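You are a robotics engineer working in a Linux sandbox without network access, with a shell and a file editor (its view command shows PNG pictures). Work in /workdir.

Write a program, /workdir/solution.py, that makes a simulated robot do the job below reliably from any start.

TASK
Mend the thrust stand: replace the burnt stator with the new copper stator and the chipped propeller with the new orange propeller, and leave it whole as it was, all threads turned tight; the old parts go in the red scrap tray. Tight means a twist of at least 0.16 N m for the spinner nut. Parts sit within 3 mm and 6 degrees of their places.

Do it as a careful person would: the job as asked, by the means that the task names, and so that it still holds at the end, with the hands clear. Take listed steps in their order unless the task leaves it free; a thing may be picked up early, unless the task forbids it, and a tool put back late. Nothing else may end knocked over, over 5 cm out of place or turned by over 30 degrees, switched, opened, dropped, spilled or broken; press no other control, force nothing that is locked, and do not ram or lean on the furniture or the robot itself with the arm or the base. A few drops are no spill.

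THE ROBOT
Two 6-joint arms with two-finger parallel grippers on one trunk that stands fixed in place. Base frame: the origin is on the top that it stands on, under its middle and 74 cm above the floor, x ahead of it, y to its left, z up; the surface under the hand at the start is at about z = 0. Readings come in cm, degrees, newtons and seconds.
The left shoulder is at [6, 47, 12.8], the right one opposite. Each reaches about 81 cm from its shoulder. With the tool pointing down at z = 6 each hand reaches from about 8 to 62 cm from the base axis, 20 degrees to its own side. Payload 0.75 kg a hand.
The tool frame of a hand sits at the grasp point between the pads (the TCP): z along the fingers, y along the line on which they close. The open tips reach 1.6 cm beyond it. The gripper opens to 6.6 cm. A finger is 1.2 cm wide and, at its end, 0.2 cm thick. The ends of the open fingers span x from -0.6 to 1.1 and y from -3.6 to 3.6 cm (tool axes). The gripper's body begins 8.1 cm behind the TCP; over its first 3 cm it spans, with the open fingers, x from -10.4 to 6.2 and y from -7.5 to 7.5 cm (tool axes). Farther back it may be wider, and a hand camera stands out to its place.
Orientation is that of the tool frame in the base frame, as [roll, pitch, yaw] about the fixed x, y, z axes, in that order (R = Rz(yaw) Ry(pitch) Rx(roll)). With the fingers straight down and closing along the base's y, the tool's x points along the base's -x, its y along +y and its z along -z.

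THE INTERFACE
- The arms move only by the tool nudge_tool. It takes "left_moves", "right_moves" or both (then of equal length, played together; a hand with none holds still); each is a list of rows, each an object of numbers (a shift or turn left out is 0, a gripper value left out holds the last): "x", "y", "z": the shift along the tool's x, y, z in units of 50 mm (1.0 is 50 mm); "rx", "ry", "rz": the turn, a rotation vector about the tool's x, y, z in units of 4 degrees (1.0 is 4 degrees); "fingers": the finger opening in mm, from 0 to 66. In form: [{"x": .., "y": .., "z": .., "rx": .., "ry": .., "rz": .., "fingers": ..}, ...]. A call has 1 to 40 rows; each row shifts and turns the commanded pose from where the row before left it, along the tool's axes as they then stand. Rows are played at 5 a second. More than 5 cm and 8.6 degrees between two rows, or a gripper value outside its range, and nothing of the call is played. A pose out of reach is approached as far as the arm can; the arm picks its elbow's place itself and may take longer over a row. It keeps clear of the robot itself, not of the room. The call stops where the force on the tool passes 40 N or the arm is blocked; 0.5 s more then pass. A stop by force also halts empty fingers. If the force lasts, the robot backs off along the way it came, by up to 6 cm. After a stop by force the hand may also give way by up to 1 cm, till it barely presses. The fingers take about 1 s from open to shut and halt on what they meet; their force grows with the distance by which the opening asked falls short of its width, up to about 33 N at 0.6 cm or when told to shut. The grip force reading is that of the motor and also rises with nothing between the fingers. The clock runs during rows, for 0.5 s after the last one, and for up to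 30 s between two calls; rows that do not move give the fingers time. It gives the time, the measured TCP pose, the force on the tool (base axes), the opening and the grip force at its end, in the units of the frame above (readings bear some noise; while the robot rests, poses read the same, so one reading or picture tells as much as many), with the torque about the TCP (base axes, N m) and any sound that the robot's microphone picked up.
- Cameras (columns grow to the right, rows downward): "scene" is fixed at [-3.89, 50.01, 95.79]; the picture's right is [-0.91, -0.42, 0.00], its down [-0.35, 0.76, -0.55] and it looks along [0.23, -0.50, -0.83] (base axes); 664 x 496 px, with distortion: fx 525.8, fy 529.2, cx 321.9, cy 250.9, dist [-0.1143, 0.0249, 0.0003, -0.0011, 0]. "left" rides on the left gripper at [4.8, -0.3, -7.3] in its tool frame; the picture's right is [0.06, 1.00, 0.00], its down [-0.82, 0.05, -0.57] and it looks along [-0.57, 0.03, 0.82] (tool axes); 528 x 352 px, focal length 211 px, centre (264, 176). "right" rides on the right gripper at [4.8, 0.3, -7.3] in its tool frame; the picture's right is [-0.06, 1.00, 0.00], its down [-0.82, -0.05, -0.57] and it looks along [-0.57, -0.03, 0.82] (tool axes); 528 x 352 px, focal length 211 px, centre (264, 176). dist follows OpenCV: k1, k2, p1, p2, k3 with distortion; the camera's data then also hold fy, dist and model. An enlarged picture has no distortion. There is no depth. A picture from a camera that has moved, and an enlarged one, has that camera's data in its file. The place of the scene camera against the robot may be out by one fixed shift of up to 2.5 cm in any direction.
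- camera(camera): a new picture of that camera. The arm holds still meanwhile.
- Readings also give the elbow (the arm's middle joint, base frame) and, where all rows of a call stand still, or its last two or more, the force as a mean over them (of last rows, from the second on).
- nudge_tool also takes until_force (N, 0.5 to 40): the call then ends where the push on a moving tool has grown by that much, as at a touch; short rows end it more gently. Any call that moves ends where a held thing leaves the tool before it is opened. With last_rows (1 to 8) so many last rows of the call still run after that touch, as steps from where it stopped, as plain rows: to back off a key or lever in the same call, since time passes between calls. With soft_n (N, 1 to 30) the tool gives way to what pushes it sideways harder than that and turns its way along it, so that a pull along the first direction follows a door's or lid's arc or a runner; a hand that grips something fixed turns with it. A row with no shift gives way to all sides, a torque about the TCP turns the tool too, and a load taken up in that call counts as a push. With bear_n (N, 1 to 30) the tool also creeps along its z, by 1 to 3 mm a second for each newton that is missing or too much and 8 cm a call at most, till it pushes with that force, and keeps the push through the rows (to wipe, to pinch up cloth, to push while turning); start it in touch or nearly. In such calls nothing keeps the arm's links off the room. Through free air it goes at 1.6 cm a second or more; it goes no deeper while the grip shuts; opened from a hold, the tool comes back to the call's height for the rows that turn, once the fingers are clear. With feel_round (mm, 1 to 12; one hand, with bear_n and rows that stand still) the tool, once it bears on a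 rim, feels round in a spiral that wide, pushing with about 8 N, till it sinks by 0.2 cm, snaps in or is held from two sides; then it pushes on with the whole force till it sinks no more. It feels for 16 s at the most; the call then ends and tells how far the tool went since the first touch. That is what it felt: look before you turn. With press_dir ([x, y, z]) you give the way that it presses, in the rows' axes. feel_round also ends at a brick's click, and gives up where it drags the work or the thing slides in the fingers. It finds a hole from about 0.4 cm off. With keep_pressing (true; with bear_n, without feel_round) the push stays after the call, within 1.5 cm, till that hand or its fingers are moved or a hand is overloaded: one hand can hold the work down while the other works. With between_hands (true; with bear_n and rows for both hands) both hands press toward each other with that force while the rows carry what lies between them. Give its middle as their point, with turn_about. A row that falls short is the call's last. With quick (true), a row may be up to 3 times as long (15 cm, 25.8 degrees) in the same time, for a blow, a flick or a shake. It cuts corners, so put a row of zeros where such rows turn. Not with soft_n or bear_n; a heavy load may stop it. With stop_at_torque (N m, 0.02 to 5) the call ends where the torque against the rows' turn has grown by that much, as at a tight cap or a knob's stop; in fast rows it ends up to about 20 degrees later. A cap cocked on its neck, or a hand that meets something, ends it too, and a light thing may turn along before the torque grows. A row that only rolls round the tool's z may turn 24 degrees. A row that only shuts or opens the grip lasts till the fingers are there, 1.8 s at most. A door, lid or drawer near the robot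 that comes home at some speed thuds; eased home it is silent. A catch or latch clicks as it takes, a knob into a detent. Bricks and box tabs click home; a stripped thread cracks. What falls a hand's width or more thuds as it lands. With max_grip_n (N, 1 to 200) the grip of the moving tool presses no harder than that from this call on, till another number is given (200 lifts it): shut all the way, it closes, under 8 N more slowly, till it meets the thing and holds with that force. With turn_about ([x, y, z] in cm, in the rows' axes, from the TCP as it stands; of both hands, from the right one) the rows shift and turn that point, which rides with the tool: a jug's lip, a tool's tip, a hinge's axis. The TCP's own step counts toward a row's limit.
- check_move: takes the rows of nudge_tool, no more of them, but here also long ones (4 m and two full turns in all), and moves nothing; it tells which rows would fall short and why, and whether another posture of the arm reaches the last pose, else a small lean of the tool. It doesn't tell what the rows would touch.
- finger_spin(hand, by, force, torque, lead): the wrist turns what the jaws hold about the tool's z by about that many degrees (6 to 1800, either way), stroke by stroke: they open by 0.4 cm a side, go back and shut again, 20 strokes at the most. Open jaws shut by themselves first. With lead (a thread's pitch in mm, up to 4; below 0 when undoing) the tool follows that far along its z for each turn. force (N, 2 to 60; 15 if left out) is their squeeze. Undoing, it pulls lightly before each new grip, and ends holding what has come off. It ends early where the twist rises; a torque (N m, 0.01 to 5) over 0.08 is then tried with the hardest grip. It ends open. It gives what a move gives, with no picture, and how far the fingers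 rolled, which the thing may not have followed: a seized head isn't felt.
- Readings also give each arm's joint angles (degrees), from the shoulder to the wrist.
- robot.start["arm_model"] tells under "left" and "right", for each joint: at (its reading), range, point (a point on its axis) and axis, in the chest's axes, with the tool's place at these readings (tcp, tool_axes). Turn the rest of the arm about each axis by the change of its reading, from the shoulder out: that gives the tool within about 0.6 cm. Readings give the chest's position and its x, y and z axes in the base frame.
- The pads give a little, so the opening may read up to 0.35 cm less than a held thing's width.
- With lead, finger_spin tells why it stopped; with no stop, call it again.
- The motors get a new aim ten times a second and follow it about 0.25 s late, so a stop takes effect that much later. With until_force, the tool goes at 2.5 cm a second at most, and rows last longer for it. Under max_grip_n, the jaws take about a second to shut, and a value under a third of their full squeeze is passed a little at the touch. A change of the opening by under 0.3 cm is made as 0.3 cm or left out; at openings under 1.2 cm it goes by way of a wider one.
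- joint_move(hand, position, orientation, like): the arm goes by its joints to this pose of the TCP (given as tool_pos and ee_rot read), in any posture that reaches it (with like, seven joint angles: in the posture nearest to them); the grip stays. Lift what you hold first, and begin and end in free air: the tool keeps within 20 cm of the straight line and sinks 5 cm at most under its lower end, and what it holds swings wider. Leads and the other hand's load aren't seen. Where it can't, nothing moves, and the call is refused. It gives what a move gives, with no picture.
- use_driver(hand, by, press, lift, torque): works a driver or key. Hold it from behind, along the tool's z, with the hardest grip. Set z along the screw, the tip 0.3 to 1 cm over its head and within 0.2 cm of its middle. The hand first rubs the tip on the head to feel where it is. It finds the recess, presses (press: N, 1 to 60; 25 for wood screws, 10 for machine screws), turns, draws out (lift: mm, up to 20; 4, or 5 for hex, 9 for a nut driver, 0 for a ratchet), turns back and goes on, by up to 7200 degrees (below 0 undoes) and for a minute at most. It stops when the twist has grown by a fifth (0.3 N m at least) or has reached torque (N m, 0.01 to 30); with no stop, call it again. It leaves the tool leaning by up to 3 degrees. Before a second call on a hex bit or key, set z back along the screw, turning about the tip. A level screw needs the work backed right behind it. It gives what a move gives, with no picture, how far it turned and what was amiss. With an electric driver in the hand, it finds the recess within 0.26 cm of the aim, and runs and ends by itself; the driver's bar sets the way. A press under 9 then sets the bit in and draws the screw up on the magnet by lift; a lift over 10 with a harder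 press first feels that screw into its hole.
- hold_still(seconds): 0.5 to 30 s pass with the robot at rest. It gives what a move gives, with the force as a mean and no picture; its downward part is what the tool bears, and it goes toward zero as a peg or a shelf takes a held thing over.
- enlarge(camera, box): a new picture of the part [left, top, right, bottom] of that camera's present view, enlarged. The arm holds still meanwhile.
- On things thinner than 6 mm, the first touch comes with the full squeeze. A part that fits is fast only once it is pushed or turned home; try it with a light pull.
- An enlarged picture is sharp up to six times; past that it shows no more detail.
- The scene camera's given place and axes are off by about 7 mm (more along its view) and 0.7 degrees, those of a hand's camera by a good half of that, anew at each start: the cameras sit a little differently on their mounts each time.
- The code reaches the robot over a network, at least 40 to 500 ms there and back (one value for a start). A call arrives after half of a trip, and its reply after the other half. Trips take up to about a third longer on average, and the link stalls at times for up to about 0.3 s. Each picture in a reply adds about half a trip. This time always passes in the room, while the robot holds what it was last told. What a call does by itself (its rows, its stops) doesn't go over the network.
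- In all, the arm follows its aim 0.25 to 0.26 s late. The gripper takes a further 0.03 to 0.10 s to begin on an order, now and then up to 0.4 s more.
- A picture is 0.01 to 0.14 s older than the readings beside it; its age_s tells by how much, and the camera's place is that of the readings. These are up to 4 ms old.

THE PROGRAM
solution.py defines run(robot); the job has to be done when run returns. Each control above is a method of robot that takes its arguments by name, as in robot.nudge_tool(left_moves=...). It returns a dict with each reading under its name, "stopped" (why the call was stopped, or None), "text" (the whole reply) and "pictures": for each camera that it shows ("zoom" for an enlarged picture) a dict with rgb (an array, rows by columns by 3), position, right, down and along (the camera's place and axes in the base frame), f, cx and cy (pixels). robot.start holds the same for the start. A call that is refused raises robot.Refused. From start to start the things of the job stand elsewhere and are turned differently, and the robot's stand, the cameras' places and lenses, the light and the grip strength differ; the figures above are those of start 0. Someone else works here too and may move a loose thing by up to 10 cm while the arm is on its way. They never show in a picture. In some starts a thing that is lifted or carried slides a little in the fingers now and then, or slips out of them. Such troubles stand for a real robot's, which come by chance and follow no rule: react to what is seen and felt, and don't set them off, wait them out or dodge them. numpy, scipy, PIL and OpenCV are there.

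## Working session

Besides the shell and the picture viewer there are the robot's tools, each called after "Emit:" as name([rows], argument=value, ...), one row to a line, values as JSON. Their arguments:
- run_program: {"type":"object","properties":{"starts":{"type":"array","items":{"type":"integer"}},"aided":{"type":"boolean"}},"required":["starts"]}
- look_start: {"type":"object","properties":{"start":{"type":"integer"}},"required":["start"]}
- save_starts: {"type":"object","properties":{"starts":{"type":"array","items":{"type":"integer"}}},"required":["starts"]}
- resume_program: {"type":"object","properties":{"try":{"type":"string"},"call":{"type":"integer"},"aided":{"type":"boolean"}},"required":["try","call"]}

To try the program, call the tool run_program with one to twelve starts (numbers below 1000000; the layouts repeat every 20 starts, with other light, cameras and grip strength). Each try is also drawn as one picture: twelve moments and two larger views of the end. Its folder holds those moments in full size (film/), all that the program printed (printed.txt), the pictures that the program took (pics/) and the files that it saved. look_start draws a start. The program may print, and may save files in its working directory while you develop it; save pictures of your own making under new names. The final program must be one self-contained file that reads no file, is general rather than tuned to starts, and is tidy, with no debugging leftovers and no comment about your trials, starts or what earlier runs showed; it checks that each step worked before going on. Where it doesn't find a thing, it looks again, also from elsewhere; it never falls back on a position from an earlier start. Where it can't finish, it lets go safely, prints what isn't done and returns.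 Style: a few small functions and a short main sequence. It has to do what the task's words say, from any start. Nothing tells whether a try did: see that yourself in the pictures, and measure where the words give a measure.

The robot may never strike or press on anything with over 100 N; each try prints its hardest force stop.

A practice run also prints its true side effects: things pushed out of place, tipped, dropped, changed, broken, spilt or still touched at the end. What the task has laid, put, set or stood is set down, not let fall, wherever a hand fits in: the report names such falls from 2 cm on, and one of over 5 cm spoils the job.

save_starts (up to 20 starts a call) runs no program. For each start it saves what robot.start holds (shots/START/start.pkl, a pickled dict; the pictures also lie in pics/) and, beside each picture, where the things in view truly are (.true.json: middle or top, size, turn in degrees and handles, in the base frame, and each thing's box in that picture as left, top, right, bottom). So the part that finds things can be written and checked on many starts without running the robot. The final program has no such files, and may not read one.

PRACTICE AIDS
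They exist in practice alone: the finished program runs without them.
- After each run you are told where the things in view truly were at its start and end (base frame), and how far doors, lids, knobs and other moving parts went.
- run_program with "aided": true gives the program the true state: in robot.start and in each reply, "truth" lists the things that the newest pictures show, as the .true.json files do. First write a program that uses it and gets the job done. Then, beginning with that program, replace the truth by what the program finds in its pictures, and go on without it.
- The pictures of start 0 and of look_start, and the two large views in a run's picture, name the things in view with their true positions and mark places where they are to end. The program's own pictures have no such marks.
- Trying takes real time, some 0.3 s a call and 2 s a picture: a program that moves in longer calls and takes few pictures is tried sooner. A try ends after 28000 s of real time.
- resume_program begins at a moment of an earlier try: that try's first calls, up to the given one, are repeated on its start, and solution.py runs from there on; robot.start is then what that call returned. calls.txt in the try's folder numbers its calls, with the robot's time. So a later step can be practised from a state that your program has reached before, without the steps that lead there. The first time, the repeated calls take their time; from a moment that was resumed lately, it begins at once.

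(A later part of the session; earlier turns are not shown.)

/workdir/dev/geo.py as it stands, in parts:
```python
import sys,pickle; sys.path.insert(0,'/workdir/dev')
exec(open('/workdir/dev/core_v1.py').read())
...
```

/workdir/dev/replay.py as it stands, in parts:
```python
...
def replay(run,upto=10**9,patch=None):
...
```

```bash
cd /workdir && cat src/b_arm.py
```

```text
# ---------------------------------------------------------------- the arms

TIP = np.array([0.25, 0.0, 1.65])  # the middle between the fingertips, in the tool frame
PLAY = np.array([0.13, 0.9, 0.4, 0.1, 0.17, 0.1])  # how far each joint trails its command
LOW, HIGH = np.array([-170, -70, 27, -120, 15, -168]), np.array([170, 66, 168, 120, 122, 168])
UPPER_ARM, UPRIGHT = 30.6, -11.3  # its length, and the shoulder's angle at which it stands straight up
CRUISE = 18.5  # height of the fingertips on their way
POLE = np.array([(4.5 - 0.33 * z, 0, z) for z in range(9, 60, 2)])  # the middle of the robot's trunk


def tool_at(tips, yaw, lean=0.0):
    """The tool's pose with the fingertips at a point; the camera looks along yaw and the fingers lean that way."""
    return frame(tips, (0, 0, yaw)) @ frame(turn=(0, 180 - lean, 0)) @ frame(-TIP)


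def rows_for(step):
    """The rows for a step of the tool: one, or as many as the limits of a row demand."""
    n = int(max(norm(step[:3, 3]) / 4.8, norm(turn_of(step)) / 8.3)) + 1
    knots = [frame(step[:3, 3] * i / n, turn_of(step) * i / n) for i in range(n + 1)]
    steps = [inv(a) @ b for a, b in zip(knots, knots[1:])]
    return [dict(zip(("x", "y", "z", "rx", "ry", "rz"), np.r_[s[:3, 3] / 5, turn_of(s) / 4].tolist())) for s in steps]


def stated_pose(picture):
    return pose_of(picture["position"], picture["right"], picture["down"], picture["along"])


class Arm:
    """An arm with its camera. Its poses are true ones, as far as calibrate has found the errors of the readings."""

    def __init__(self, robot, side):
        self.robot, self.side, self.sign = robot, side, 1 if side == "left" else -1
        model, chest, used = robot.start["arm_model"][side], np.array(robot.start["chest position"]), [0, 1, 3, 4, 5, 6]
        self.zero, self.points = np.array(model["at"])[used], np.array(model["point"])[used] + chest
        self.axes, self.shoulder = unit(np.array(model["axis"])[used]), self.points[1]
        self.home = pose_of(model["tcp"] + chest, *model["tool_axes"])
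        self.bias, self.bias_equations = np.zeros(3), [np.c_[0.3 * np.eye(3), np.zeros(3)]]
        self.read(robot.start)
        self.aim, self.way = self.q, np.zeros(6)
        self.mount = self.lens = inv(self.forward(self.q)[0]) @ stated_pose(robot.start["pictures"][side])
        self.error, self.plate_views = np.zeros(15), []
        self.elbow_room = 3.5  # how far the elbow may swing out sideways past the shoulder
        self.part = self.held = None  # the part in the fingers and its pose in the tool frame

    # kinematics

    def forward(self, q):
        """The tool's pose as it is read at these joint angles, and its Jacobian."""
        T, axes, points = np.eye(4), [], []
        for axis, point, angle in zip(self.axes, self.points, q - self.zero):
            axes.append(T[:3, :3] @ axis)
            points.append(carry(T, point))
            joint = frame(turn=axis * angle)
            joint[:3, 3] = point - joint[:3, :3] @ point
            T = T @ joint
        T = T @ self.home
        return T, np.vstack([np.radians(np.cross(axes, T[:3, 3] - points)).T, np.transpose(axes)])

    def inverse(self, T, q):
        for _ in range(25):
            now, J = self.forward(q)
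            miss = np.r_[T[:3, 3] - now[:3, 3], turn_of(T @ inv(now))]
            if abs(miss).max() < 1e-3:
                return (q + 180) % 360 - 180
            step = np.linalg.solve(J.T @ J + 1e-5 * np.eye(6), J.T @ miss)
            q = q + step / max(1, abs(step[:5]).max() / 20)
        return None

    def swing(self, T):
        """Maps the fixed shift between the readings of the tool and of its camera to its effect at a pose."""
        return np.eye(3) - T[:3, :3] @ self.home[:3, :3].T

    def read(self, reply):
        roll, pitch, yaw = reply[self.side + "_ee_rot"]
        T = frame(reply[self.side + "_tool_pos"], (0, 0, yaw)) @ frame(turn=(0, pitch, 0)) @ frame(turn=(roll, 0, 0))
        joints = np.delete(reply[self.side + "_joint angles"], 2)
        q = self.inverse(frame(self.swing(T) @ self.bias) @ T, joints)
        self.q, self.gap, self.reply = joints if q is None else q, reply[self.side + "_finger_gap"], reply

    def camera_at(self, q, error=None):
        """The camera's true pose; the error holds offsets of the joints, of the arm's foot and of the camera's mount."""
        e = self.error if error is None else error
        return frame(e[6:9]) @ self.forward(q + e[:6])[0] @ self.lens @ frame(e[9:12], e[12:])

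    def pose(self, q=None):
        return self.camera_at(self.q if q is None else q) @ inv(self.lens)

    def load(self):
        """The pose of the part in the fingers."""
        return self.pose() @ self.held

    def joints_for(self, T, near=None):
        e = self.error
        if near is None:
            out = heading(T[:3, 3] - self.shoulder)
            near = np.array([-self.sign * out, 15, 80, 0, 85, self.sign * (heading(-T[:3, 0]) - out)])
        q = self.inverse(frame(-e[6:9]) @ T @ self.lens @ inv(self.lens @ frame(e[9:12], e[12:])), near)
        return None if q is None else q - e[:6]

    def reach(self, T, swinging=False):
        """The joint angles for a pose, or None if it is out of reach; if swinging, the elbow needs room all round."""
        q = self.joints_for(T) if norm(carry(T, (0, 0, -20)) - self.shoulder) < 63 else None
        if q is None or (q < LOW).any() or (q > HIGH).any():
            return None
        behind = UPPER_ARM * np.sin(np.radians(UPRIGHT - q[1]))
        return q if behind * (1 if swinging else max(0, np.sin(np.radians(q[0])))) < self.elbow_room else None

    def gate(self, T, within=np.inf):
        """A pose lifted to the height for travelling, and drawn in or pushed out as far as the reach demands."""
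        tips = carry(T, TIP)
        back, up = (self.shoulder - tips) * [1, 1, 0], [0, 0, max(0, CRUISE - tips[2])]
        wanted = max(0, norm(back) - within)
        gates = (frame(d * unit(back) + up) @ T for d in sorted(range(-24, 45), key=lambda d: abs(d - wanted)))
        return next((gate for gate in gates if self.reach(gate, swinging=True) is not None), frame(up) @ T)

    def path_to(self, T, step):
        """Joint angles along the way to a pose, which curves round the shoulder."""
        start, end = self.pose(), self.joints_for(T)
        if end is None:
            raise Failed("the %s hand cannot reach its goal" % self.side)
        n = int(max(norm(T[:3, 3] - start[:3, 3]) / step, abs(end - self.q).max() / 5, norm(turn_of(T @ inv(start))) / 5)) + 1
        a, b = (complex(*(P[:3, 3] - self.shoulder)[:2]) for P in (start, T))
        path = []
        for s in np.arange(1, n + 1) / n:
            q, out = self.q + s * (end - self.q), a * (b / a) ** s
            between = self.pose(q)
            between[:3, 3] = *(self.shoulder[:2] + [out.real, out.imag]), start[2, 3] + s * (T[2, 3] - start[2, 3])
            exact = self.joints_for(between, q)
            path.append(q if exact is None else np.clip(exact, LOW - 4, HIGH + 3))
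        return path

    # motion

    def nudge(self, rows, **options):
        """Plays rows and tells whether they ran to their end."""
        for first in range(0, len(rows), 40):
            self.read(self.robot.nudge_tool(**{self.side + "_moves": rows[first:first + 40]}, **options))
            if self.reply["stopped"]:
                self.aim, self.way = self.q, np.zeros(6)
                break
        if self.part and self.gap < self.part.width - 0.6:
            part, self.part = self.part, None
            raise Lost("the %s has slipped from the fingers" % part.name)
        return not self.reply["stopped"]

    def follow(self, path, free=True):
        """Leads each joint along a path by its play. Through free air, what it falls short is made up next time."""
        rows, last = [], self.q
        for q in path:
            moved = abs(q - last) > 0.02 + PLAY / 4
            self.way, last = np.where(moved, np.sign(q - last), self.way), np.where(moved, q, last)
            aim = q + PLAY * self.way
            rows += rows_for(inv(self.forward(self.aim)[0]) @ self.forward(aim)[0])
            self.aim = aim
        done = self.nudge(rows)
        if done and free:
            self.aim = self.aim - np.clip(path[-1] - self.q, -1, 1)
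        return done

    def move(self, T, step=2.0, free=True):
        return self.follow(self.path_to(T, step), free)

    def dip(self, dz, free=True):
        """Moves the tool a little up or down by the shoulder alone, while friction holds the other joints in line."""
        turn, n = np.eye(6)[1] * dz / self.forward(self.q)[1][2, 1], int(abs(dz) / 0.15) + 1
        self.way = np.zeros(6)
        self.follow([self.q + turn * (i + 1) / n for i in range(n)], free)

    def settle(self, T, within=0.15, sideways=0.08):
        """Comes down on a pose, then trims the height by the shoulder and what is left sideways by the wrist."""
        if (self.pose() - T)[2, 3] > 0.8:
            self.move(raised(T, 0.5), 0.5)
        self.move(T, 0.1)
        for _ in range(9):
            miss = carry(T, TIP) - carry(self.pose(), TIP)
            if norm(miss[:2]) > max(0.4, sideways) or angle_between(self.pose(), T) > 2:
                self.move(T, 0.2)
            elif abs(miss[2]) > within:
                self.dip(miss[2])
            elif norm(miss[:2]) > sideways:
                turn = 0.8 * np.linalg.solve(self.forward(self.q)[1][:2, 3:5], miss[:2])
                self.follow([self.q + s * np.r_[0, 0, 0, turn, 0] for s in (0.5, 1)])
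            else:
                return

    def travel(self, T):
        """Goes up, across and down to a pose; near the trunk it draws in before it swings or turns."""
        stops = [T]
        if apart(self.pose(), T) > 1.5 or angle_between(self.pose(), T) > 10:
            start, end = self.gate(self.pose()), self.gate(T)
            stops, line = [start, end, T], np.linspace(start[:2, 3], end[:2, 3], 21)
            if norm(line - POLE[5, :2], axis=1).min() < 18 and (apart(start, end) > 8 or angle_between(start, end) > 30):
                stops[1:1] = [self.gate(start, 29), self.gate(end, 29)]
        for stop in stops:
            if norm((self.pose() - stop)[:3, 3]) > 0.7 or angle_between(self.pose(), stop) > 3:
                if not (self.move(stop) or self.move(stop)):
                    raise Failed("the %s hand is stopped on its way: %s" % (self.side, self.reply["stopped"]))

    def park(self):
        T = self.gate(tool_at((32, 38 * self.sign, 24), 0))
        if apart(self.pose(), T) > 3:
            self.travel(T)

    def roll(self, to, pace=20, **options):
        """Turns the last joint alone, by pace degrees a row, to an angle counted clockwise from its middle."""
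        angle = to + self.sign * self.aim[5]
        n = int(abs(angle) / pace) + 1
        self.aim = np.r_[self.aim[:5], -self.sign * to]
        return self.nudge([{"rz": float(angle / n / 4)}] * n, **options)

    def fingers(self, gap):
        self.part = None
        rows = [{"fingers": float(np.clip(10 * gap, 0, 66))}, {}]
        if not self.nudge(rows):
            self.nudge(rows)

    def shut_on(self, part):
        """Shuts the fingers and checks that they have met something as wide as the part."""
        self.fingers(0)
        if not -0.5 < self.gap - part.width < 0.05:
            self.fingers(part.width + 1.6)
            raise Lost("the fingers have missed the %s" % part.name)
        self.part = part

    # sight

    def look(self, points=None, margin=0.0):
        """A view of all that the camera sees, or enlarged so as to show these points with a margin round them."""
        if points is None:
            picture = self.robot.camera(camera=self.side)["pictures"][self.side]
        else:
            whole = View(self.robot.start["pictures"][self.side], self.q, self.camera_at(self.q))
            size = np.array(whole.rgb.shape[1::-1])
            uv = np.clip(whole.project(points), 0, size)
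            pad = margin * whole.f / max(3, carry(inv(whole.pose), points)[:, 2].mean())
            half = size * np.clip(((np.ptp(uv, axis=0) / 2 + pad) / size).max(), 1 / 12, 1 / 2)
            middle = np.clip((uv.min(0) + uv.max(0)) / 2, half, size - half)
            box = np.r_[middle - half, middle + half].round().astype(int).tolist()
            picture = self.robot.enlarge(camera=self.side, box=box)["pictures"]["zoom"]
        T = stated_pose(picture) @ inv(self.mount)
        self.bias_equations.append(np.c_[self.swing(T), T[:3, 3] - self.reply[self.side + "_tool_pos"]])
        equations = np.vstack(self.bias_equations)
        self.bias = np.linalg.lstsq(equations[:, :3], equations[:, 3], rcond=None)[0]
        q = self.inverse(T, self.q)
        self.q = self.q if q is None else q
        return View(picture, self.q, self.camera_at(self.q))

    def look_at(self, part, pose, margin):
        return self.look(carry(pose, part.outline(carry(inv(pose), self.camera_at(self.q)[:3, 3]))[0]), margin)

    def find_fingers(self):
        """Learns from the fingers' outline how the camera truly sits on the hand; tells whether it has."""
        self.fingers(4.4)
        outline, lens = finger_outline(self.gap), self.mount
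        against_light = lambda inner, outer: (inner.max(-1) < 90) & (outer.max(-1) > inner.max(-1) + 35)
        for margin in (5, 1):
            view = self.look(carry(self.camera_at(self.q) @ inv(lens), outline[0]), margin)
            lens, edges = view.fit_camera(lens, lambda eye: outline, against_light, np.repeat([0.5, 0.15], 3))
        self.lens = self.lens if edges is None else lens
        self.fingers(6.6)
        return edges is not None

    def calibrate(self, view, seen, stand, loose):
        """Fits the errors of the readings to one more view of the stand's plate, which it shows near the pose seen.

        Returns the stand's pose, which is fitted along with them if loose."""
        against_table = lambda inner, outer: blue(inner) & grey(outer) & (ratio(outer, 2, 0) < 0.15) & (outer[..., 0] > inner[..., 0] + 25)
        edges = view.fit_camera(inv(seen) @ view.pose, plate_outline, against_table, np.repeat([1.0, 3.0], 3))[1]
        if edges is None:
            return stand
        self.plate_views.append((view, edges))
        spread = np.r_[1 if loose else 2, 1, 1, 3, 3, 3, [0.5 if loose else 2] * 2, 1, [0.15] * 3, [0.3] * 3, [10 if loose else 1e-3] * 3]
        moved = lambda x: stand @ frame((*x[15:17], 0), (0, 0, x[17]))
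        misfit = lambda x: np.concatenate([v.misfit(e, inv(moved(x)) @ self.camera_at(v.q, x[:15])) for v, e in self.plate_views] + [x / spread])
        x = least_squares(misfit, np.r_[self.error, 0, 0, 0], loss="soft_l1", x_scale=spread, max_nfev=25).x
        self.error = x[:15]
        return moved(x)
```

```bash
cd /workdir && cat src/c_bench.py
```

```text
# ---------------------------------------------------------------- the bench

CELL = 0.5
GRID = np.dstack(np.meshgrid(np.arange(-30, 72, CELL), np.arange(-72, 72, CELL), indexing="ij"))
SCAN_LINES = (25, 18, 31)  # how far to its own side each hand passes over the table
LEANS = (0, 10, -10, 20, -20, 30, 40)
VIEWPOINTS = [(0, 0, 28), (60, 20, 24), (120, 0, 22), (0, 30, 24), (-60, 20, 24), (-120, 0, 22), (0, -12, 22), (0, 0, 20)]


def mosaic(views, test, z):
    """The cells of the map that pass a colour test in any of the views, taken to lie at height z."""
    cells = np.dstack([GRID, np.full(GRID.shape[:2], z)])
    return np.any([view.shows(test(view.rgb), cells) for view in views], axis=0)


def morph(mask, operation, cells):
    return cv2.morphologyEx(mask.astype(np.uint8), operation, np.ones((cells, cells))) > 0


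def depth_in(mask):
    return CELL * cv2.distanceTransform(mask.astype(np.uint8), cv2.DIST_L2, 5)


def covered(pose, half):
    """The cells of the map under a rectangle."""
    return (abs((GRID - pose[:2, 3]) @ pose[:2, :2]) < half[:2]).all(-1)


def patches(views, colour, z, half, bridge=3):
    """The patches of a colour as (misfit, pose), first those that are of the given size and have bare table round them."""
    table = mosaic(views, bare, 0)
    mask = mosaic(views, lambda rgb: colour(rgb) & ~morph(bare(rgb), cv2.MORPH_DILATE, 3), z)
    count, labels = cv2.connectedComponents(morph(mask, cv2.MORPH_DILATE, bridge).astype(np.uint8))
    found = []
    for i in range(1, count):
        middle, sides, angle = cv2.minAreaRect(GRID[mask & (labels == i)].astype(np.float32))
        misfit = norm(np.log((np.sort(sides) + CELL) / np.sort(2 * half[:2] + CELL)))
        if misfit < 1:
            across = (sides[0] > sides[1]) != (half[0] > half[1])
            pose = frame((*middle, 0), (0, 0, (angle + 90 * across + 90) % 180 - 90))
            around = table[covered(pose, half + 4) & ~covered(pose, half + 1.5)].mean()
            found.append((misfit + 1 - around, pose))
    return sorted(found, key=lambda patch: patch[0])


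def clearance(T, gap, balls):
    """How far the hand at a pose stays from obstacles, which are given as balls (x, y, z, radius)."""
    x, y, z = carry(inv(T), balls[:, :3]).T
    up, wide = TIP[2] - z, np.clip(TIP[2] - z, 0, 9)
    fingers = [x - 0.8 - 0.25 * wide, -0.2 - 0.37 * wide - x, abs(y) - gap / 2 - 0.2 - 0.44 * wide, -up]
    body = [x - 7, -10.4 - x, abs(y) - 7.5, 7.5 - up]
    return (norm(np.maximum([fingers, body], 0), axis=1).min(0) - balls[:, 3]).min()


class Bench:
    """What is known of the table and of the things on it, and the arm that is at work."""

    def __init__(self, robot):
        self.arms = [Arm(robot, "left"), Arm(robot, "right")]
        self.arm = self.stand = self.tray = self.blocked = None
        self.places = {}
        self.seen = {}  # the stand's pose as each arm has last seen it from close by

    def use(self, arm):
        for other in self.arms:
            if other is not arm:
                other.park()
        self.arm = arm
        return arm

    def nearest(self, pose):
        return min(self.arms, key=lambda arm: norm(arm.shoulder - pose[:3, 3]))

    def seat(self, part):
        return self.stand @ frame((0, 0, part.seat), (0, 0, 90 if part.blade else 0))

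    def on_shaft(self, pose):
        return apart(pose, self.stand) < 1.0 and pose[2, 3] > 6

    def as_seen(self, pose):
        """A pose on the stand, shifted by what the arm at work has seen of the shaft."""
        return self.seen[self.arm] @ inv(self.stand) @ pose

    # the first look round

    def scan(self, arm, side):
        """Views of an arm's half of the table, from high up."""
        views = []
        for x, lean in ((41, 0), (30, 0), (19, 0), (8, 0), (-3, 0), (-3, -20)):
            arm.travel(arm.gate(tool_at((x, side * arm.sign, 30), 0, lean)))
            if arm.lens is arm.mount:
                arm.find_fingers()
            views.append(arm.look())
        arm.park()
        return views

    def calibrate(self, arm, loose):
        """Looks at the stand's plate from all round, to learn the arm's errors."""
        out = heading(self.stand[:3, 3] - arm.shoulder)
        for turn, lean, distance in VIEWPOINTS * 2:
            if len(arm.plate_views) == len(VIEWPOINTS):
                break
            arm.travel(arm.gate(tool_at(self.stand[:3, 3], out + turn, lean) @ frame((0, 0, -distance))))
            known = len(arm.plate_views) > 0
            view = arm.look(carry(self.stand, PLATE * list(product((-1, 1), repeat=3))), 1.5 if known else 6)
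            seen = [] if known else [pose for misfit, pose in patches([view], blue, PLATE[2], PLATE, 7) if misfit < 0.8]
            self.stand = arm.calibrate(view, (seen + [self.stand])[0], self.stand, loose)
        if len(arm.plate_views) < 5:
            raise Failed("the %s hand does not see the stand well enough" % arm.side)

    def find_tray(self, views):
        """Lays the tray's rectangle over the most red and the least bare table; tells how much of it is red."""
        reddish = mosaic(views, red, TRAY[2])
        votes = reddish - 1.0 * mosaic(views, bare, TRAY[2]) + (0 if self.tray is None else 0.1 * covered(self.tray, TRAY))
        masks = [covered(frame((*GRID[34, 34], 0), (0, 0, yaw)), TRAY)[:69, :69] for yaw in range(-90, 90, 2)]
        scores = np.array([cv2.filter2D(votes, -1, mask / mask.sum()) for mask in masks])
        turn, *cell = np.unravel_index(scores.argmax(), scores.shape)
        self.tray = frame((*GRID[tuple(cell)], 0), (0, 0, 2 * turn - 90))
        return reddish[covered(self.tray, TRAY)].mean()

    def explore(self):
        """Finds the stand, the tray and the new parts, and maps what else is in the way."""
        for side in SCAN_LINES:
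            scans = {arm: self.scan(arm, side) for arm in self.arms}
            plates = [patch for views in scans.values() for patch in patches(views, blue, PLATE[2], PLATE, 7)]
            misfit, self.stand = min(plates, key=lambda patch: patch[0], default=(np.inf, None))
            views = sum(scans.values(), [])
            if misfit < 0.7 and self.find_tray(views) > 0.5:
                break
        else:
            raise Failed("the stand or the tray is not to be seen")
        first = self.nearest(self.stand)
        for arm in sorted(self.arms, key=lambda arm: arm is not first):
            self.calibrate(self.use(arm), arm is first)
            self.seen[arm] = self.stand
            for view in scans[arm]:
                view.pose = arm.camera_at(view.q)
        self.blocked = morph(~mosaic(views, bare, 0), cv2.MORPH_OPEN, 3)
        for arm in self.arms:
            edge = np.percentile(arm.sign * GRID[~self.blocked][:, 1], 99.5)
            arm.elbow_room = max(arm.elbow_room, edge - abs(arm.shoulder[1]) - 7)
        self.find_tray(views)
        self.places = {part: self.seat(part) for part in (NUT, WASHER, OLD_PROP, HUB, BELL, OLD_STATOR)}
        for part in (NEW_STATOR, NEW_PROP):
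            self.find(part, views)
            self.blocked &= ~covered(self.places[part], part.half + 1.5)

    # looking for a part

    def sightings(self, part, views):
        """Poses at which the views show a patch of a part's colour and size that is no other thing, likeliest first."""
        others = [place for other, place in self.places.items() if other is not part]
        found = [pose for _, pose in patches(views, part.colour, part.height / 2, part.half + 0.2)]
        return [pose for pose in found if all(apart(pose, place) > 2 for place in others)]

    def inspect(self, part, pose, span, depth=0.7, tilt=0.0):
        """Where a close look finds a part near a pose, or None."""
        view = self.arm.look_at(part, pose, span + 0.5)
        pose = view.recognise(part, pose, span, depth, tilt)
        if pose is not None and part.marks and not (part.blade and self.arm.part):
            view = self.arm.look(part.spine(pose), 2) if part.blade else view
            pose = pose @ turned(view.twist(part, pose))
        return pose

    def overlook(self, part, pose):
        """Takes the camera over a part, with its blades across the picture."""
        out = heading(pose[:3, 3] - self.arm.shoulder)
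        yaw = out + ((heading(pose[:3, 0]) - out) % 180 - 90 if part.blade else 0)
        self.arm.travel(self.arm.gate(tool_at((*pose[:2, 3], CRUISE), yaw)))

    def confirm(self, part, guess):
        """Looks from above whether a part is near a guess, and if so notes its place."""
        arm = self.use(self.nearest(guess))
        arm.fingers(6.6)
        for _ in range(3):
            self.overlook(part, guess)
            last, guess = guess, min(self.sightings(part, [arm.look()]), key=lambda pose: apart(pose, guess), default=guess)
            if apart(last, guess) < 2:
                break
        pose = self.inspect(part, guess, 1.6)
        if pose is not None:
            self.places[part] = pose
        return pose is not None

    def confirm_on_shaft(self, part):
        """Looks whether a part sits on the shaft, at its seat or on a ledge, and if so notes its place."""
        for z in (part.seat, *part.ledges):
            place = raised(self.seat(part), z - part.seat)
            pose = self.inspect(part, self.as_seen(place), 0.5)
            if pose is not None and apart(pose, self.as_seen(place)) < 0.35:
                self.places[part] = place @ turned(heading(pose[:3, 0]) - heading(place[:3, 0]))
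                return True
        return False

    def find(self, part, views):
        """Finds a part in these views, or else in new ones of the whole table."""
        for side in (*SCAN_LINES, None):
            if any(self.confirm(part, guess) for guess in self.sightings(part, views)[:3]):
                return
            if side:
                views = sum((self.scan(self.use(arm), side) for arm in self.arms), [])
        raise Failed("the %s is not to be found" % part.name)

    def find_again(self, part):
        """Finds a part that has left its place, looking first where the hand is."""
        arm, views = self.arm, []
        *tips, height = carry(arm.pose(), TIP)
        at_shaft = norm(tips - self.stand[:2, 3]) < 6
        arm.fingers(part.width + 1.6)
        arm.move(raised(arm.pose(), max(0, (SHAFT_TOP + 2 if at_shaft else 5) - height)), 1.0)
        if at_shaft:
            self.overlook(part, self.seat(part))
            if self.confirm_on_shaft(part):
                return
        arm.fingers(6.6)
        for lean in (-18, 0, 18):
            arm.travel(arm.gate(tool_at((*tips, 26), heading(tips - arm.shoulder[:2]), lean)))
            views.append(arm.look())
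        self.find(part, views)

    def sight_shaft(self, top=None):
        """Notes where the arm at work sees the shaft, along with the part on top of the stack; tells whether it does."""
        rims = SHAFT_RIMS + [(r, z + self.places[top][2, 3], arc) for r, z, arc in top.rims] if top else SHAFT_RIMS
        view = self.arm.look(carry(self.stand, rim_outline(rims, np.ones(3))[0]), 1.0)
        stand, score = view.locate(lambda eye: rim_outline(rims, eye), self.stand, 0.6, 0.5)
        sure = score > (0.3 if top else 0.45)
        if sure:
            self.seen[self.arm] = stand
        return sure

    # choosing places and grasps

    def free_spot(self, part):
        """A place on the table for a part: roomy, near the stand and well within reach."""
        taken = self.blocked | covered(self.stand, PLATE + [0, 1.5, 0]) | covered(self.tray, TRAY)
        for other, pose in self.places.items():
            if other is not part:
                taken = taken | covered(pose, other.half)
        cost = np.maximum(0, 7.5 + part.blade - depth_in(~taken)) ** 2 + 0.1 * norm(GRID - self.stand[:2, 3], axis=-1)
        cost += np.maximum(0, 17 - norm(GRID[:, :, None] - POLE[:12, :2], axis=-1).min(-1))
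        cost += np.maximum(0, abs(norm(GRID - self.nearest(self.stand).shoulder[:2], axis=-1) - 37) - 12)
        return frame((*GRID[np.unravel_index(cost.argmin(), cost.shape)], 0))

    def tray_spot(self, part):
        side = 1 if self.tray[:3, 0] @ (self.stand - self.tray)[:3, 3] > 0 else -1
        return self.tray @ frame(((3 if part.blade else -2.5) * side, 0, TRAY_FLOOR), (0, 0, 90))

    def still_free(self, spot):
        """Looks from above whether something has been moved onto a spot, or the tray away from under it."""
        view, tray = self.arm.look(), self.tray
        if spot[2, 3] > 0:
            self.find_tray([view])
            return apart(tray, self.tray) < 1.2 and abs(tray[:3, 0] @ self.tray[:3, 1]) < 0.1
        clear_of_fingers = np.arange(len(view.rgb))[:, None] < len(view.rgb) / 4
        taken = mosaic([view], lambda rgb: ~bare(rgb) & clear_of_fingers, 0) & covered(spot, np.array([4, 4]))
        taken = morph(taken, cv2.MORPH_OPEN, 3)
        self.blocked |= taken
        return not taken.any()

    def obstacles(self, but):
        """All that a hand must keep clear of but one part, as balls (x, y, z, radius)."""
        low = covered(self.stand, PLATE + 2) | covered(self.tray, TRAY + 2)
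        heights = np.where(low, 3.0, np.minimum(1 + 3 * depth_in(self.blocked), 30))
        balls = [np.dstack([GRID, heights, 0 * heights])[::2, ::2][self.blocked[::2, ::2]], np.c_[POLE, np.full(len(POLE), 2.3)]]
        for part, pose in self.places.items():
            spine = part.spine(pose) - [0, 0, part.width / 4]
            if part is not but and self.on_shaft(pose) and self.on_shaft(self.places[but]):
                spine = spine[norm(spine[:, :2] - pose[:2, 3], axis=1) > 1.5] - [0, 0, 1]
            if part is not but:
                balls.append(np.c_[spine, np.full(len(spine), part.width / 2 + 0.2)])
        return np.vstack(balls)

    def strain(self, arm, part, pose, grasp, balls):
        """How awkward it is to have the hand on a part at a pose: joints near their ends, things near the fingers."""
        T = pose @ grasp
        rise = SHAFT_TOP + 0.8 - pose[2, 3] if self.on_shaft(pose) else part.height + 2
        joints = [arm.reach(T), arm.reach(raised(T, rise))]
        if any(q is None for q in joints):
            return np.inf
        cramped = max(0, 15 - np.minimum(joints - LOW, HIGH - joints).min())
        tight = max(0, 2.5 - clearance(T, part.width + 1.6, balls))
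        return 0.1 * cramped + tight ** 2 + 0.01 * norm(pose[:3, 3] - arm.shoulder)

    def best_turn(self, arm, part, goal, grasp, balls):
        """The least strain at a goal, and the goal turned for that as far as the part's looks allow."""
        step = 360 // part.fold if part.blade or (part.fold and self.on_shaft(goal)) else 30
        goals = [goal @ turned(turn) for turn in range(0, 360, step)]
        strains = [self.strain(arm, part, pose, grasp, balls) + 0.2 * (pose is not goals[0]) for pose in goals]
        return min(strains), goals[np.argmin(strains)]

    def plan(self, part, goal, arms):
        """The best arm and grasp (in the part's frame) to take a part to a goal; None if there is none."""
        balls, least, best = self.obstacles(part), np.inf, None
        for lean, arm, yaw in product(LEANS[:1] if part.domed else LEANS, arms, range(0, 360, 180 if part.blade else 30)):
            tips = (0, 0, part.grip + 0.54 * np.sin(np.radians(abs(lean))))
            grasp = tool_at(tips, yaw, lean) @ frame((0.15 * part.domed, 0, 0))
            cost = 0.08 * abs(lean) + self.strain(arm, part, self.places[part], grasp, balls)
            if cost < least:
                cost += self.best_turn(arm, part, goal, grasp, balls)[0]
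            if cost < least:
                least, best = cost, (arm, grasp)
        return best
```

```bash
cd /workdir && cat src/d_job.py; cat dev/mk.sh dev/debug.py dev/wrap.py dev/replay.py dev/edit.py dev/o.sh dev/mont.py
```

```text
# ---------------------------------------------------------------- the job

STROKE = 150  # the wrist turns the nut between this angle and its opposite
TWIST = 0.2  # N m at which it stops tightening; the stop comes a little later, so the nut ends tighter
TRIES = [(0, 0, 0)] * 2 + [(0.13 * np.cos(a), 0.13 * np.sin(a), 0) for a in np.radians([0, 120, 240, 60, 180, 300])]


class Job(Bench):
    """The handling of the parts."""

    tight_at = np.inf  # the height at which the nut was seen when it was tight

    # taking a part

    def approach(self, part, grasp):
        """Brings the open fingers round a part, looking on the way whether it is still there."""
        arm, pose = self.arm, self.places[part]
        arm.fingers(part.width + 1.6)
        if self.on_shaft(pose):
            arm.travel(raised(pose @ grasp, SHAFT_TOP + 0.3 - pose[2, 3]))
            self.sight_shaft(part)
            pose = self.as_seen(pose)
        else:
            for height, span in ((part.height + 1.5, 1.2), (0.6, 0.5)):
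                arm.travel(raised(pose @ grasp, height))
                pose = self.inspect(part, pose, span)
                if pose is None:
                    raise Lost("the %s has been moved" % part.name)
        arm.settle(pose @ grasp)
        arm.held = inv(arm.pose()) @ pose

    def check_hold(self):
        """Looks how the part sits in the fingers; tells whether it could be made out."""
        for span in (0.7, 1.4):
            pose = self.inspect(self.arm.part, self.arm.load(), span, 0.9, 3.0)
            if pose is not None:
                self.arm.held = inv(self.arm.pose()) @ pose
                return True
        return False

    def lift(self):
        pose = self.arm.load()
        self.arm.move(raised(self.arm.pose(), SHAFT_TOP + 0.8 - pose[2, 3] if self.on_shaft(pose) else 2.0), 0.5, free=False)
        self.check_hold()

    def pick(self, part, spot):
        """Takes a part in a way that suits the spot where it is to go; tells whether there is such a way."""
        if part is NUT and self.on_shaft(self.places[NUT]):
            self.unscrew()
        else:
            plan = self.plan(part, spot(part), [self.nearest(self.stand)] if part is NUT and spot == self.seat else self.arms)
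            if plan is None:
                return False
            self.use(plan[0])
            self.approach(part, plan[1])
            self.arm.shut_on(part)
        self.lift()
        return True

    # putting it down

    def turned_goal(self, goal):
        arm = self.arm
        return self.best_turn(arm, arm.part, goal, inv(arm.held), self.obstacles(arm.part))[1]

    def let_go(self, pose):
        arm, part = self.arm, self.arm.part
        arm.fingers(part.width + 1.6)
        self.places[part] = pose
        arm.move(raised(arm.pose(), SHAFT_TOP + 0.3 - pose[2, 3] if self.on_shaft(pose) else part.height + 1.5), 1.0)

    def set_down(self, spot):
        """Sets the held part down on the table or in the tray, and checks that it lies there."""
        arm, part = self.arm, self.arm.part
        for _ in range(3):
            goal = self.turned_goal(spot(part))
            arm.travel(arm.gate(goal @ inv(arm.held) @ frame((-3, 0, 0))))
            if self.still_free(goal):
                break
        else:
            goal = self.turned_goal(spot(part))
        arm.travel(raised(goal, 4) @ inv(arm.held))
        self.check_hold()
        arm.settle(raised(goal, 0.05) @ inv(arm.held), 0.2, 0.5)
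        self.let_go(goal)
        pose = self.inspect(part, goal, 1.2)
        if pose is None:
            raise Lost("the %s does not lie where it was put" % part.name)
        self.places[part] = frame(pose[:3, 3] - goal[:3, 3]) @ goal
        return True

    # putting it on the shaft

    def over_shaft(self, goal):
        """Measures the held part against the shaft's tip and brings it right over that."""
        arm, high = self.arm, raised(goal, SHAFT_TOP + 0.8 - goal[2, 3])
        T = high @ inv(arm.held)
        inward = T[:3, 1] * np.sign(T[:3, 1] @ (arm.shoulder - T[:3, 3]))
        aside = inward * (arm.part.width / 2 + 0.9) - unit(T[:3, 0] * [1, 1, 0])
        for share in (1.0, 1.3, 1.6):
            arm.travel(frame(share * aside) @ high @ inv(arm.held))
            if self.check_hold() and self.sight_shaft():
                break
        arm.move(self.as_seen(high) @ inv(arm.held), 0.7)

    def enter(self, goal, z, offset):
        """Lowers the held part onto an end that it meets with its foot at z; tells whether it has gone over that."""
        arm, z = self.arm, z + (self.as_seen(goal) - goal)[2, 3]
        goal = frame(offset) @ self.as_seen(goal)
        arm.settle(raised(goal, z + 0.35 - goal[2, 3]) @ inv(arm.held), 0.25, 0.06)
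        arm.dip(z - 1.2 - arm.load()[2, 3], free=False)
        return arm.load()[2, 3] < z - 0.6

    def slide_on(self, spot):
        """Slides the held part down the shaft to its seat; tells whether it sits there, and turned as it should."""
        arm, part = self.arm, self.arm.part
        for _ in range(3):
            goal = self.turned_goal(spot(part))
            self.over_shaft(goal)
            if all(any(self.enter(goal, z, offset) for offset in TRIES) for z in (SHAFT_TOP - part.hollow, *part.ledges)):
                break
            self.lift()
        else:
            return not self.set_down(self.free_spot)
        for height, step in ((0.4, 0.4), (-0.2, 0.1)):
            arm.move(raised(self.as_seen(goal), height) @ inv(arm.held), step, free=False)
        self.let_go(goal)
        if not self.confirm_on_shaft(part):
            raise Lost("the %s has not stayed on the shaft" % part.name)
        place = self.places[part]
        return abs(place - goal)[2, 3] < 0.1 and (not part.blade or abs(place[:3, 0] @ goal[:3, 1]) < np.sin(np.radians(3)))

    # the nut

    def nut_grasp(self, pose, angle):
        """The tool's pose for the nut at a pose, with the wrist at an angle."""
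        yaw = heading(pose[:3, 3] - self.arm.shoulder) - angle
        return tool_at(pose[:3, 3] + [0, 0, NUT.grip], yaw) @ frame((0.15, 0, 0))

    def grip_nut(self, guess, angle):
        """Takes a new grip on the nut on its thread, with the wrist at an angle; returns the nut's pose as seen."""
        arm = self.arm
        arm.fingers(NUT.width + 1.4)
        arm.roll(angle)
        pose = self.inspect(NUT, guess, 0.6, 0.6)
        pose = guess if pose is None else pose
        arm.settle(self.nut_grasp(pose, angle), 0.25, 0.1)
        arm.held = inv(arm.pose()) @ pose
        arm.shut_on(NUT)
        return pose

    def comes_off(self):
        """Tries the nut with a light pull."""
        start = self.arm.pose()
        self.arm.dip(1.2, free=False)
        if (self.arm.pose() - start)[2, 3] > 0.6:
            return True
        self.arm.move(start, 0.5, free=False)
        return False

    def unscrew(self):
        """Turns the nut back, stroke by stroke, till it is free in the fingers."""
        arm, pose = self.use(self.nearest(self.stand)), self.places[NUT]
        arm.fingers(NUT.width + 1.4)
        arm.travel(raised(self.nut_grasp(pose, STROKE), NUT.height + 0.6))
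        arm.move(raised(self.nut_grasp(pose, STROKE), 0.6), 1.0)
        for stroke in range(16):
            pose = self.grip_nut(pose, STROKE)
            self.tight_at = min(self.tight_at, pose[2, 3])
            arm.roll(-STROKE, 20 if stroke else 12)
            if self.places[NUT][2, 3] + stroke * PITCH * STROKE / 180 > THREAD_TOP - 0.3 and self.comes_off():
                return
        raise Failed("the spinner nut does not come off")

    def start_thread(self, spot):
        """Sets the held nut on the shaft and turns it till its thread holds; tells whether it does."""
        arm, top = self.arm, raised(spot(NUT), THREAD_TOP - NUT.seat)
        for offset in TRIES[1:5]:
            goal = top @ turned(heading((self.nut_grasp(top, -STROKE) @ arm.held)[:3, 0]) - heading(top[:3, 0]))
            self.over_shaft(goal)
            self.enter(goal, SHAFT_TOP, offset)
            arm.roll(STROKE, 12, stop_at_torque=TWIST)
            if not self.comes_off():
                self.places[NUT] = top
                return True
        return not self.set_down(self.free_spot)

    def screw_on(self, spot):
        """Runs the held nut down till the twist stops two strokes running; tells whether it is then at its old height."""
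        if not self.start_thread(spot):
            return False
        arm, pose, stops = self.arm, self.as_seen(self.places[NUT]), 0
        for _ in range(20):
            pose = self.grip_nut(pose, -STROKE)
            left = pose[2, 3] - self.tight_at
            angle, pace = (30, 4) if stops else (195, 5) if left < 0.2 else (2 * STROKE, 20)
            arm.roll(angle - STROKE, pace, stop_at_torque=TWIST)
            stops = stops + 1 if "torque" in (arm.reply["stopped"] or "") else 0
            if stops == 2:
                arm.fingers(NUT.width + 1.4)
                arm.move(raised(arm.pose(), NUT.height + 0.6), 1.0)
                return left < 0.25
        raise Failed("the spinner nut does not get tight")

    # whole steps

    def bring(self, part, spot, put):
        """Takes a part to its spot and puts it there, anew for as long as it gets lost or does not sit well."""
        for _ in range(8):
            try:
                if self.pick(part, spot):
                    if put(spot):
                        return
                elif spot != self.free_spot:
                    self.put_aside(part)
            except Lost as trouble:
                print("Looking again:", trouble)
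                self.find_again(part)
        raise Failed("the %s cannot be brought to its place" % part.name)

    def put_aside(self, part):
        self.bring(part, self.free_spot, self.set_down)

    def scrap(self, part):
        self.bring(part, self.tray_spot, self.set_down)

    def mount(self, part):
        self.bring(part, self.seat, self.screw_on if part is NUT else self.slide_on)

    def withdraw(self):
        """Lets go safely of whatever is held, and takes the hands away."""
        arm = self.arm
        if arm and arm.part and self.on_shaft(arm.load()) and arm.load()[2, 3] < SHAFT_TOP - arm.part.hollow:
            self.let_go(arm.load())
        elif arm and arm.part:
            self.set_down(self.free_spot)
        for arm in self.arms:
            arm.park()


STEPS = [("put_aside", NUT), ("put_aside", WASHER), ("scrap", OLD_PROP), ("put_aside", HUB), ("put_aside", BELL), ("scrap", OLD_STATOR),
         ("mount", NEW_STATOR), ("mount", BELL), ("mount", HUB), ("mount", NEW_PROP), ("mount", WASHER), ("mount", NUT)]


def run(robot):
    job, steps = Job(robot), list(STEPS)
    try:
        job.explore()
        while steps:
            getattr(job, steps[0][0])(steps[0][1])
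            steps.pop(0)
        print("The thrust stand is mended.")
    except (Failed, robot.Refused) as trouble:
        print("Stopped:", trouble)
        print("Not done:", "; ".join("%s the %s" % (action.replace("_", " "), part.name) for action, part in steps))
    try:
        job.withdraw()
    except (Failed, robot.Refused) as trouble:
        print("The hands could not be taken away:", trouble)
#!/bin/bash
cd /workdir; dev/build.sh src/a_base.py src/b_arm.py src/c_bench.py src/d_job.py dev/debug.py "$@"; python3 -c "import runpy; runpy.run_path('solution.py')"


# ---- dev debug ----
import time as _t, functools as _f
OUT = open('out.txt', 'w')
_depth = [0]; _ARMS = {}
def say(*a): print('%4d %s' % (len(LOG.log) - 1, '  ' * _depth[0]), *a, file=OUT, flush=True)
def _foot(part):
    t = LOG.truth.get(part.name)
    return None if t is None else np.array(t['centre']) - [0, 0, part.height / 2]
def _tr(part):
    t = LOG.truth.get(part.name)
    return '-' if t is None else '%s yaw %s tilt %s' % (_foot(part), t.get('yaw'), t.get('tilt'))
def _fmt(x):
    if isinstance(x, Part): return x.name
    if isinstance(x, Arm): return x.side
    if isinstance(x, View): return 'view'
    if isinstance(x, np.ndarray) and x.shape == (4, 4):
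        z = x[:3, 2]; s = 1 if z[2] > 0 else -1
        return '<%s %.1f t%.1f>' % (x[:3, 3], heading(s * x[:3, 0]), np.degrees(np.arccos(min(1, abs(z[2])))))
    if isinstance(x, (tuple, list)): return '(%s)' % ', '.join(map(_fmt, x)) if len(x) < 5 else '[%d]' % len(x)
    if isinstance(x, float): return '%.3f' % x
    if callable(x): return getattr(x, '__name__', 'f')
    return str(x)
def _trace(cls, name, before=False, extra=None):
    if not hasattr(cls, name): return
    fn = getattr(cls, name)
    @_f.wraps(fn)
    def w(self, *a, **k):
        if before: say('>', name, *map(_fmt, a), 't=%s' % LOG.log[-1][2].get('time_s', '')); _depth[0] += 1
        try: r = fn(self, *a, **k)
        except Exception as e:
            say('!', name, repr(e)); raise
        finally: _depth[0] -= before
        if not before or r is not None: say(name, *([] if before else map(_fmt, a)), '->', _fmt(r), extra(self, r, *a) if extra else '')
        return r
    setattr(cls, name, w)
for _n in ('explore', 'unscrew', 'put_aside', 'scrap', 'mount', 'screw_on', 'set_down', 'slide_on', 'find', 'find_again', 'start_thread', 'withdraw'): _trace(Job, _n, True)
_state = lambda arm: 'at %s gap %.2f F %s M %s' % (_fmt(arm.pose() @ frame(TIP)), arm.gap, arm.reply[arm.side + '_force'], arm.reply[arm.side + '_moment'][2])
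_trace(Bench, 'inspect', extra=lambda s, r, part, *a: 'score %.2f truth %s' % (_last[0], _tr(part)))
_trace(Bench, 'sight_shaft', extra=lambda s, r, *a: 'score %.2f d %s' % (_last[0], (s.seen[s.arm] - s.stand)[:3, 3]))
_trace(Bench, 'find_tray', extra=lambda s, r, *a: '%s truth %s %s' % (_fmt(s.tray), LOG.truth.get('red scrap tray', {}).get('centre'), LOG.truth.get('red scrap tray', {}).get('yaw')))
for _n in ('plan', 'sightings', 'free_spot', 'still_free', 'confirm_on_shaft'): _trace(Bench, _n)
_trace(Bench, 'calibrate', extra=lambda s, r, arm, *a: '%s views %d err %s' % (_fmt(s.stand), len(arm.plate_views), arm.error))
_trace(Job, 'enter', extra=lambda s, r, goal, z, o: 'depth %s F %s' % ((s.arm.load() - s.as_seen(raised(goal, z - goal[2, 3])))[:3, 3], s.arm.reply[s.arm.side + '_force'][2]))
_trace(Job, 'comes_off', extra=lambda s, r: _state(s.arm))
_trace(Arm, 'find_fingers'); _trace(Arm, 'shut_on', extra=lambda s, r, p: _state(s)); _trace(Arm, 'roll', extra=lambda s, r, *a: 'q6 %.1f %s' % (s.q[5], _state(s)))
_trace(Arm, 'settle', extra=lambda s, r, T, *a: 'miss %s tilt %.1f F %s' % ((s.pose() @ frame(TIP) - T @ frame(TIP))[:3, 3], angle_between(s.pose(), T), s.reply[s.side + '_force']))
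_last = [0]; _locate = View.locate
def _loc(self, *a, **k):
    r = _locate(self, *a, **k); _last[0] = r[1]; return r
View.locate = _loc


# ---- dev wrapper ----
import pickle as _pickle, time as _time, traceback as _tb, sys as _sys, zlib as _zlib
np.set_printoptions(suppress=True, linewidth=220, precision=2, floatmode='fixed', sign=' ')
class _Log:
    def __init__(s, robot, past=()):
        s._r = robot; s.Refused = robot.Refused; s.past = list(past); s.start = past[0][2] if past else robot.start
        s.log = [('start', {}, s.start)]; s.truth = {}; s.note(s.start)
    def note(s, r):
        for t in r.get('truth') or []:
            if 'centre' in t: s.truth[t['name']] = t
    def __getattr__(s, name):
        def call(**k):
            r = s.past[len(s.log)][2] if len(s.log) < len(s.past) else getattr(s._r, name)(**k)
            s.log.append((name, k, r)); s.note(r)
            if r.get('stopped'): print('   [call %d %s stopped: %s]' % (len(s.log) - 1, name, r['stopped']))
            if 'sound' in r: print('   [call %d sound: %s]' % (len(s.log) - 1, r['sound']))
            return r
        return call
_run = run
def run(robot):
    past = ()
    if globals().get('RESUME'): past = _pickle.load(open('/workdir/runs/%s/log.pkl' % RESUME[0], 'rb'))[:RESUME[1] + 1]
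    L = _Log(robot, past); globals()['LOG'] = L
    try: _run(L)
    except Exception: _tb.print_exc(file=_sys.stdout)
    finally: _pickle.dump(L.log, open('log.pkl', 'wb'))
"""replay(run, upto) -> (globals, job): replays a run's own solution.py on its log; job.allviews lists the views"""
import pickle,os,sys,io,contextlib,numpy as np
class Stop(BaseException): pass
def replay(run,upto=10**9,patch=None):
    d='/workdir/runs/'+run; log=pickle.load(open(d+'/log.pkl','rb')); os.makedirs('/tmp/rp',exist_ok=True); cwd=os.getcwd(); os.chdir('/tmp/rp')
    import types; m=types.ModuleType('x'); sys.modules['x']=m; g=m.__dict__; exec(open(d+'/solution.py').read(),g)
    class R:
        Refused=RuntimeError
        def __getattr__(s,n): raise Stop()
    L=g['_Log'](R(),log[:upto+1]); g['LOG']=L; V={}; look=g['Arm'].look; J=[]
    def look2(s,*a,**k):
        v=look(s,*a,**k); v.side=s.side; v.truth=dict(L.truth); v.lens=s.lens; V[len(L.log)-1]=v; return v
    g['Arm'].look=look2; init=g['Job'].__init__
    def init2(s,*a): J.append(s); init(s,*a)
    g['Job'].__init__=init2
    if patch: patch(g)
    with contextlib.redirect_stdout(io.StringIO()):
        try: g['_run'](L)
        except (Exception,Stop) as e: pass
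    os.chdir(cwd); J[0].allviews=V; return g,J[0]
import re
def swap(path,name,new):
    path='/workdir/src/'+path; src=open(path).read()
    m=re.search(r'^    def %s\(.*?(?=\n\n    (def|#|@) ?|\n\n\n|\Z)'%name,src,re.S|re.M); assert m,name
    tail=src[m.end():]
    open(path,'w').write(src[:m.start()]+new.strip('\n')+(tail if tail else '\n'))
def sub(path,old,new):
    path='/workdir/src/'+path; src=open(path).read(); assert src.count(old)==1,(src.count(old),old)
    open(path,'w').write(src.replace(old,new))
#!/bin/bash
# o.sh RUN FROM TO [width]
awk -v a=$2 -v b=$3 '$1>=a && $1<=b' /workdir/runs/$1/out.txt | sed 's/  */ /g; s/\[ /[/g; s/ t0.0>/>/g' | cut -c1-${4:-170}
import sys,pickle,numpy as np
from PIL import Image, ImageDraw
def mont(ims,out='/tmp/m.png',cols=3,labels=None,scale=1.0,rot=False):
    ims=[Image.fromarray(np.ascontiguousarray(i[::-1,::-1] if rot else i)) if isinstance(i,np.ndarray) else i for i in ims]
    w,h=int(max(i.width for i in ims)*scale),int(max(i.height for i in ims)*scale)
    M=Image.new('RGB',(w*min(cols,len(ims)),h*((len(ims)+cols-1)//cols)))
    for n,i in enumerate(ims):
        i=i.resize((int(i.width*scale),int(i.height*scale)),Image.LANCZOS) if scale!=1 else i.copy()
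        if labels: ImageDraw.Draw(i).text((4,4),str(labels[n]),fill=(255,255,0))
        M.paste(i,((n%cols)*w,(n//cols)*h))
    M.save(out)
def pics(path):
    L=pickle.load(open(path,'rb'))
    return [(i,c,p,e[2]) for i,e in enumerate(L) for c,p in e[2].get('pictures',{}).items()]
```

```bash
cd /workdir && ls runs | tail -20; ls runs/016* | head -30; nproc; free -g; df -h /workdir | tail -1
```

```text
012_start12
012_start4
012_start7
013_start0
014_start0
014_start7
015_start0
015_start7
016_start100
016_start101
016_start102
016_start103
016_start104
016_start105
016_start106
016_start107
016_start108
016_start109
016_start110
016_start111
runs/016_start100:
calls.txt
film
film.png
log.pkl
out.txt
pics
printed.txt
solution.py

runs/016_start101:
calls.txt
film
film.png
log.pkl
out.txt
pics
printed.txt
solution.py

runs/016_start102:
calls.txt
film
film.png
log.pkl
out.txt
pics
printed.txt
solution.py

2
               total        used        free      shared  buff/cache   available
Mem:               3           0           2           0           1           3
Swap:              0           0           0
/dev/vda        252G  4.3G   77G   6% /
```

```bash
cd /workdir && cat > dev/collect.py <<'EOF'
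"""collect.py RUN...: replays and stores all views (uint8) and recognise calls in /tmp/rec_RUN.pkl"""
import sys,pickle,numpy as np
sys.path.insert(0,'/workdir/dev')
from replay import replay
for run in sys.argv[1:]:
    REC=[]
    def patch(g):
        V=g['View']; rec=V.recognise
        def r2(s,part,pose,span,depth=0.7,tilt=0.0):
            loc=V.locate; box=[]
            def l2(s,*a,**k):
                r=loc(s,*a,**k); box.append(r); return r
            V.locate=l2
            try: out=rec(s,part,pose,span,depth,tilt)
            finally: V.locate=loc
            REC.append(dict(call=len(g['LOG'].log)-1,part=part.name,guess=pose,span=span,depth=depth,tilt=tilt,pose=box[0][0],score=box[0][1],ok=out is not None,truth=g['LOG'].truth.get(part.name)))
            return out
        V.recognise=r2
    g,J=replay(run,patch=patch)
    views={k:dict(rgb=v.rgb.astype(np.uint8),f=v.f,centre=v.centre,pose=v.pose,q=v.q,side=v.side,truth=v.truth,lens=v.lens) for k,v in J.allviews.items()}
    pickle.dump(dict(rec=REC,views=views,stand=J.stand,tray=J.tray,blocked=J.blocked),open('/tmp/rec_%s.pkl'%run,'wb'))
    print(run,len(REC),len(views),flush=True)
EOF
time (ls runs | grep ^016 | xargs -P2 -n1 python3 dev/collect.py)
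```

```text
016_start100 18 58
016_start101 80 150
016_start102 66 126
016_start103 67 134
016_start104 50 161
016_start105 71 135
016_start106 42 165
016_start107 69 129
016_start108 66 126
016_start109 65 124
016_start110 65 124
016_start111 66 126
real	5m35.686s
user	9m59.589s
sys	0m19.961s
```

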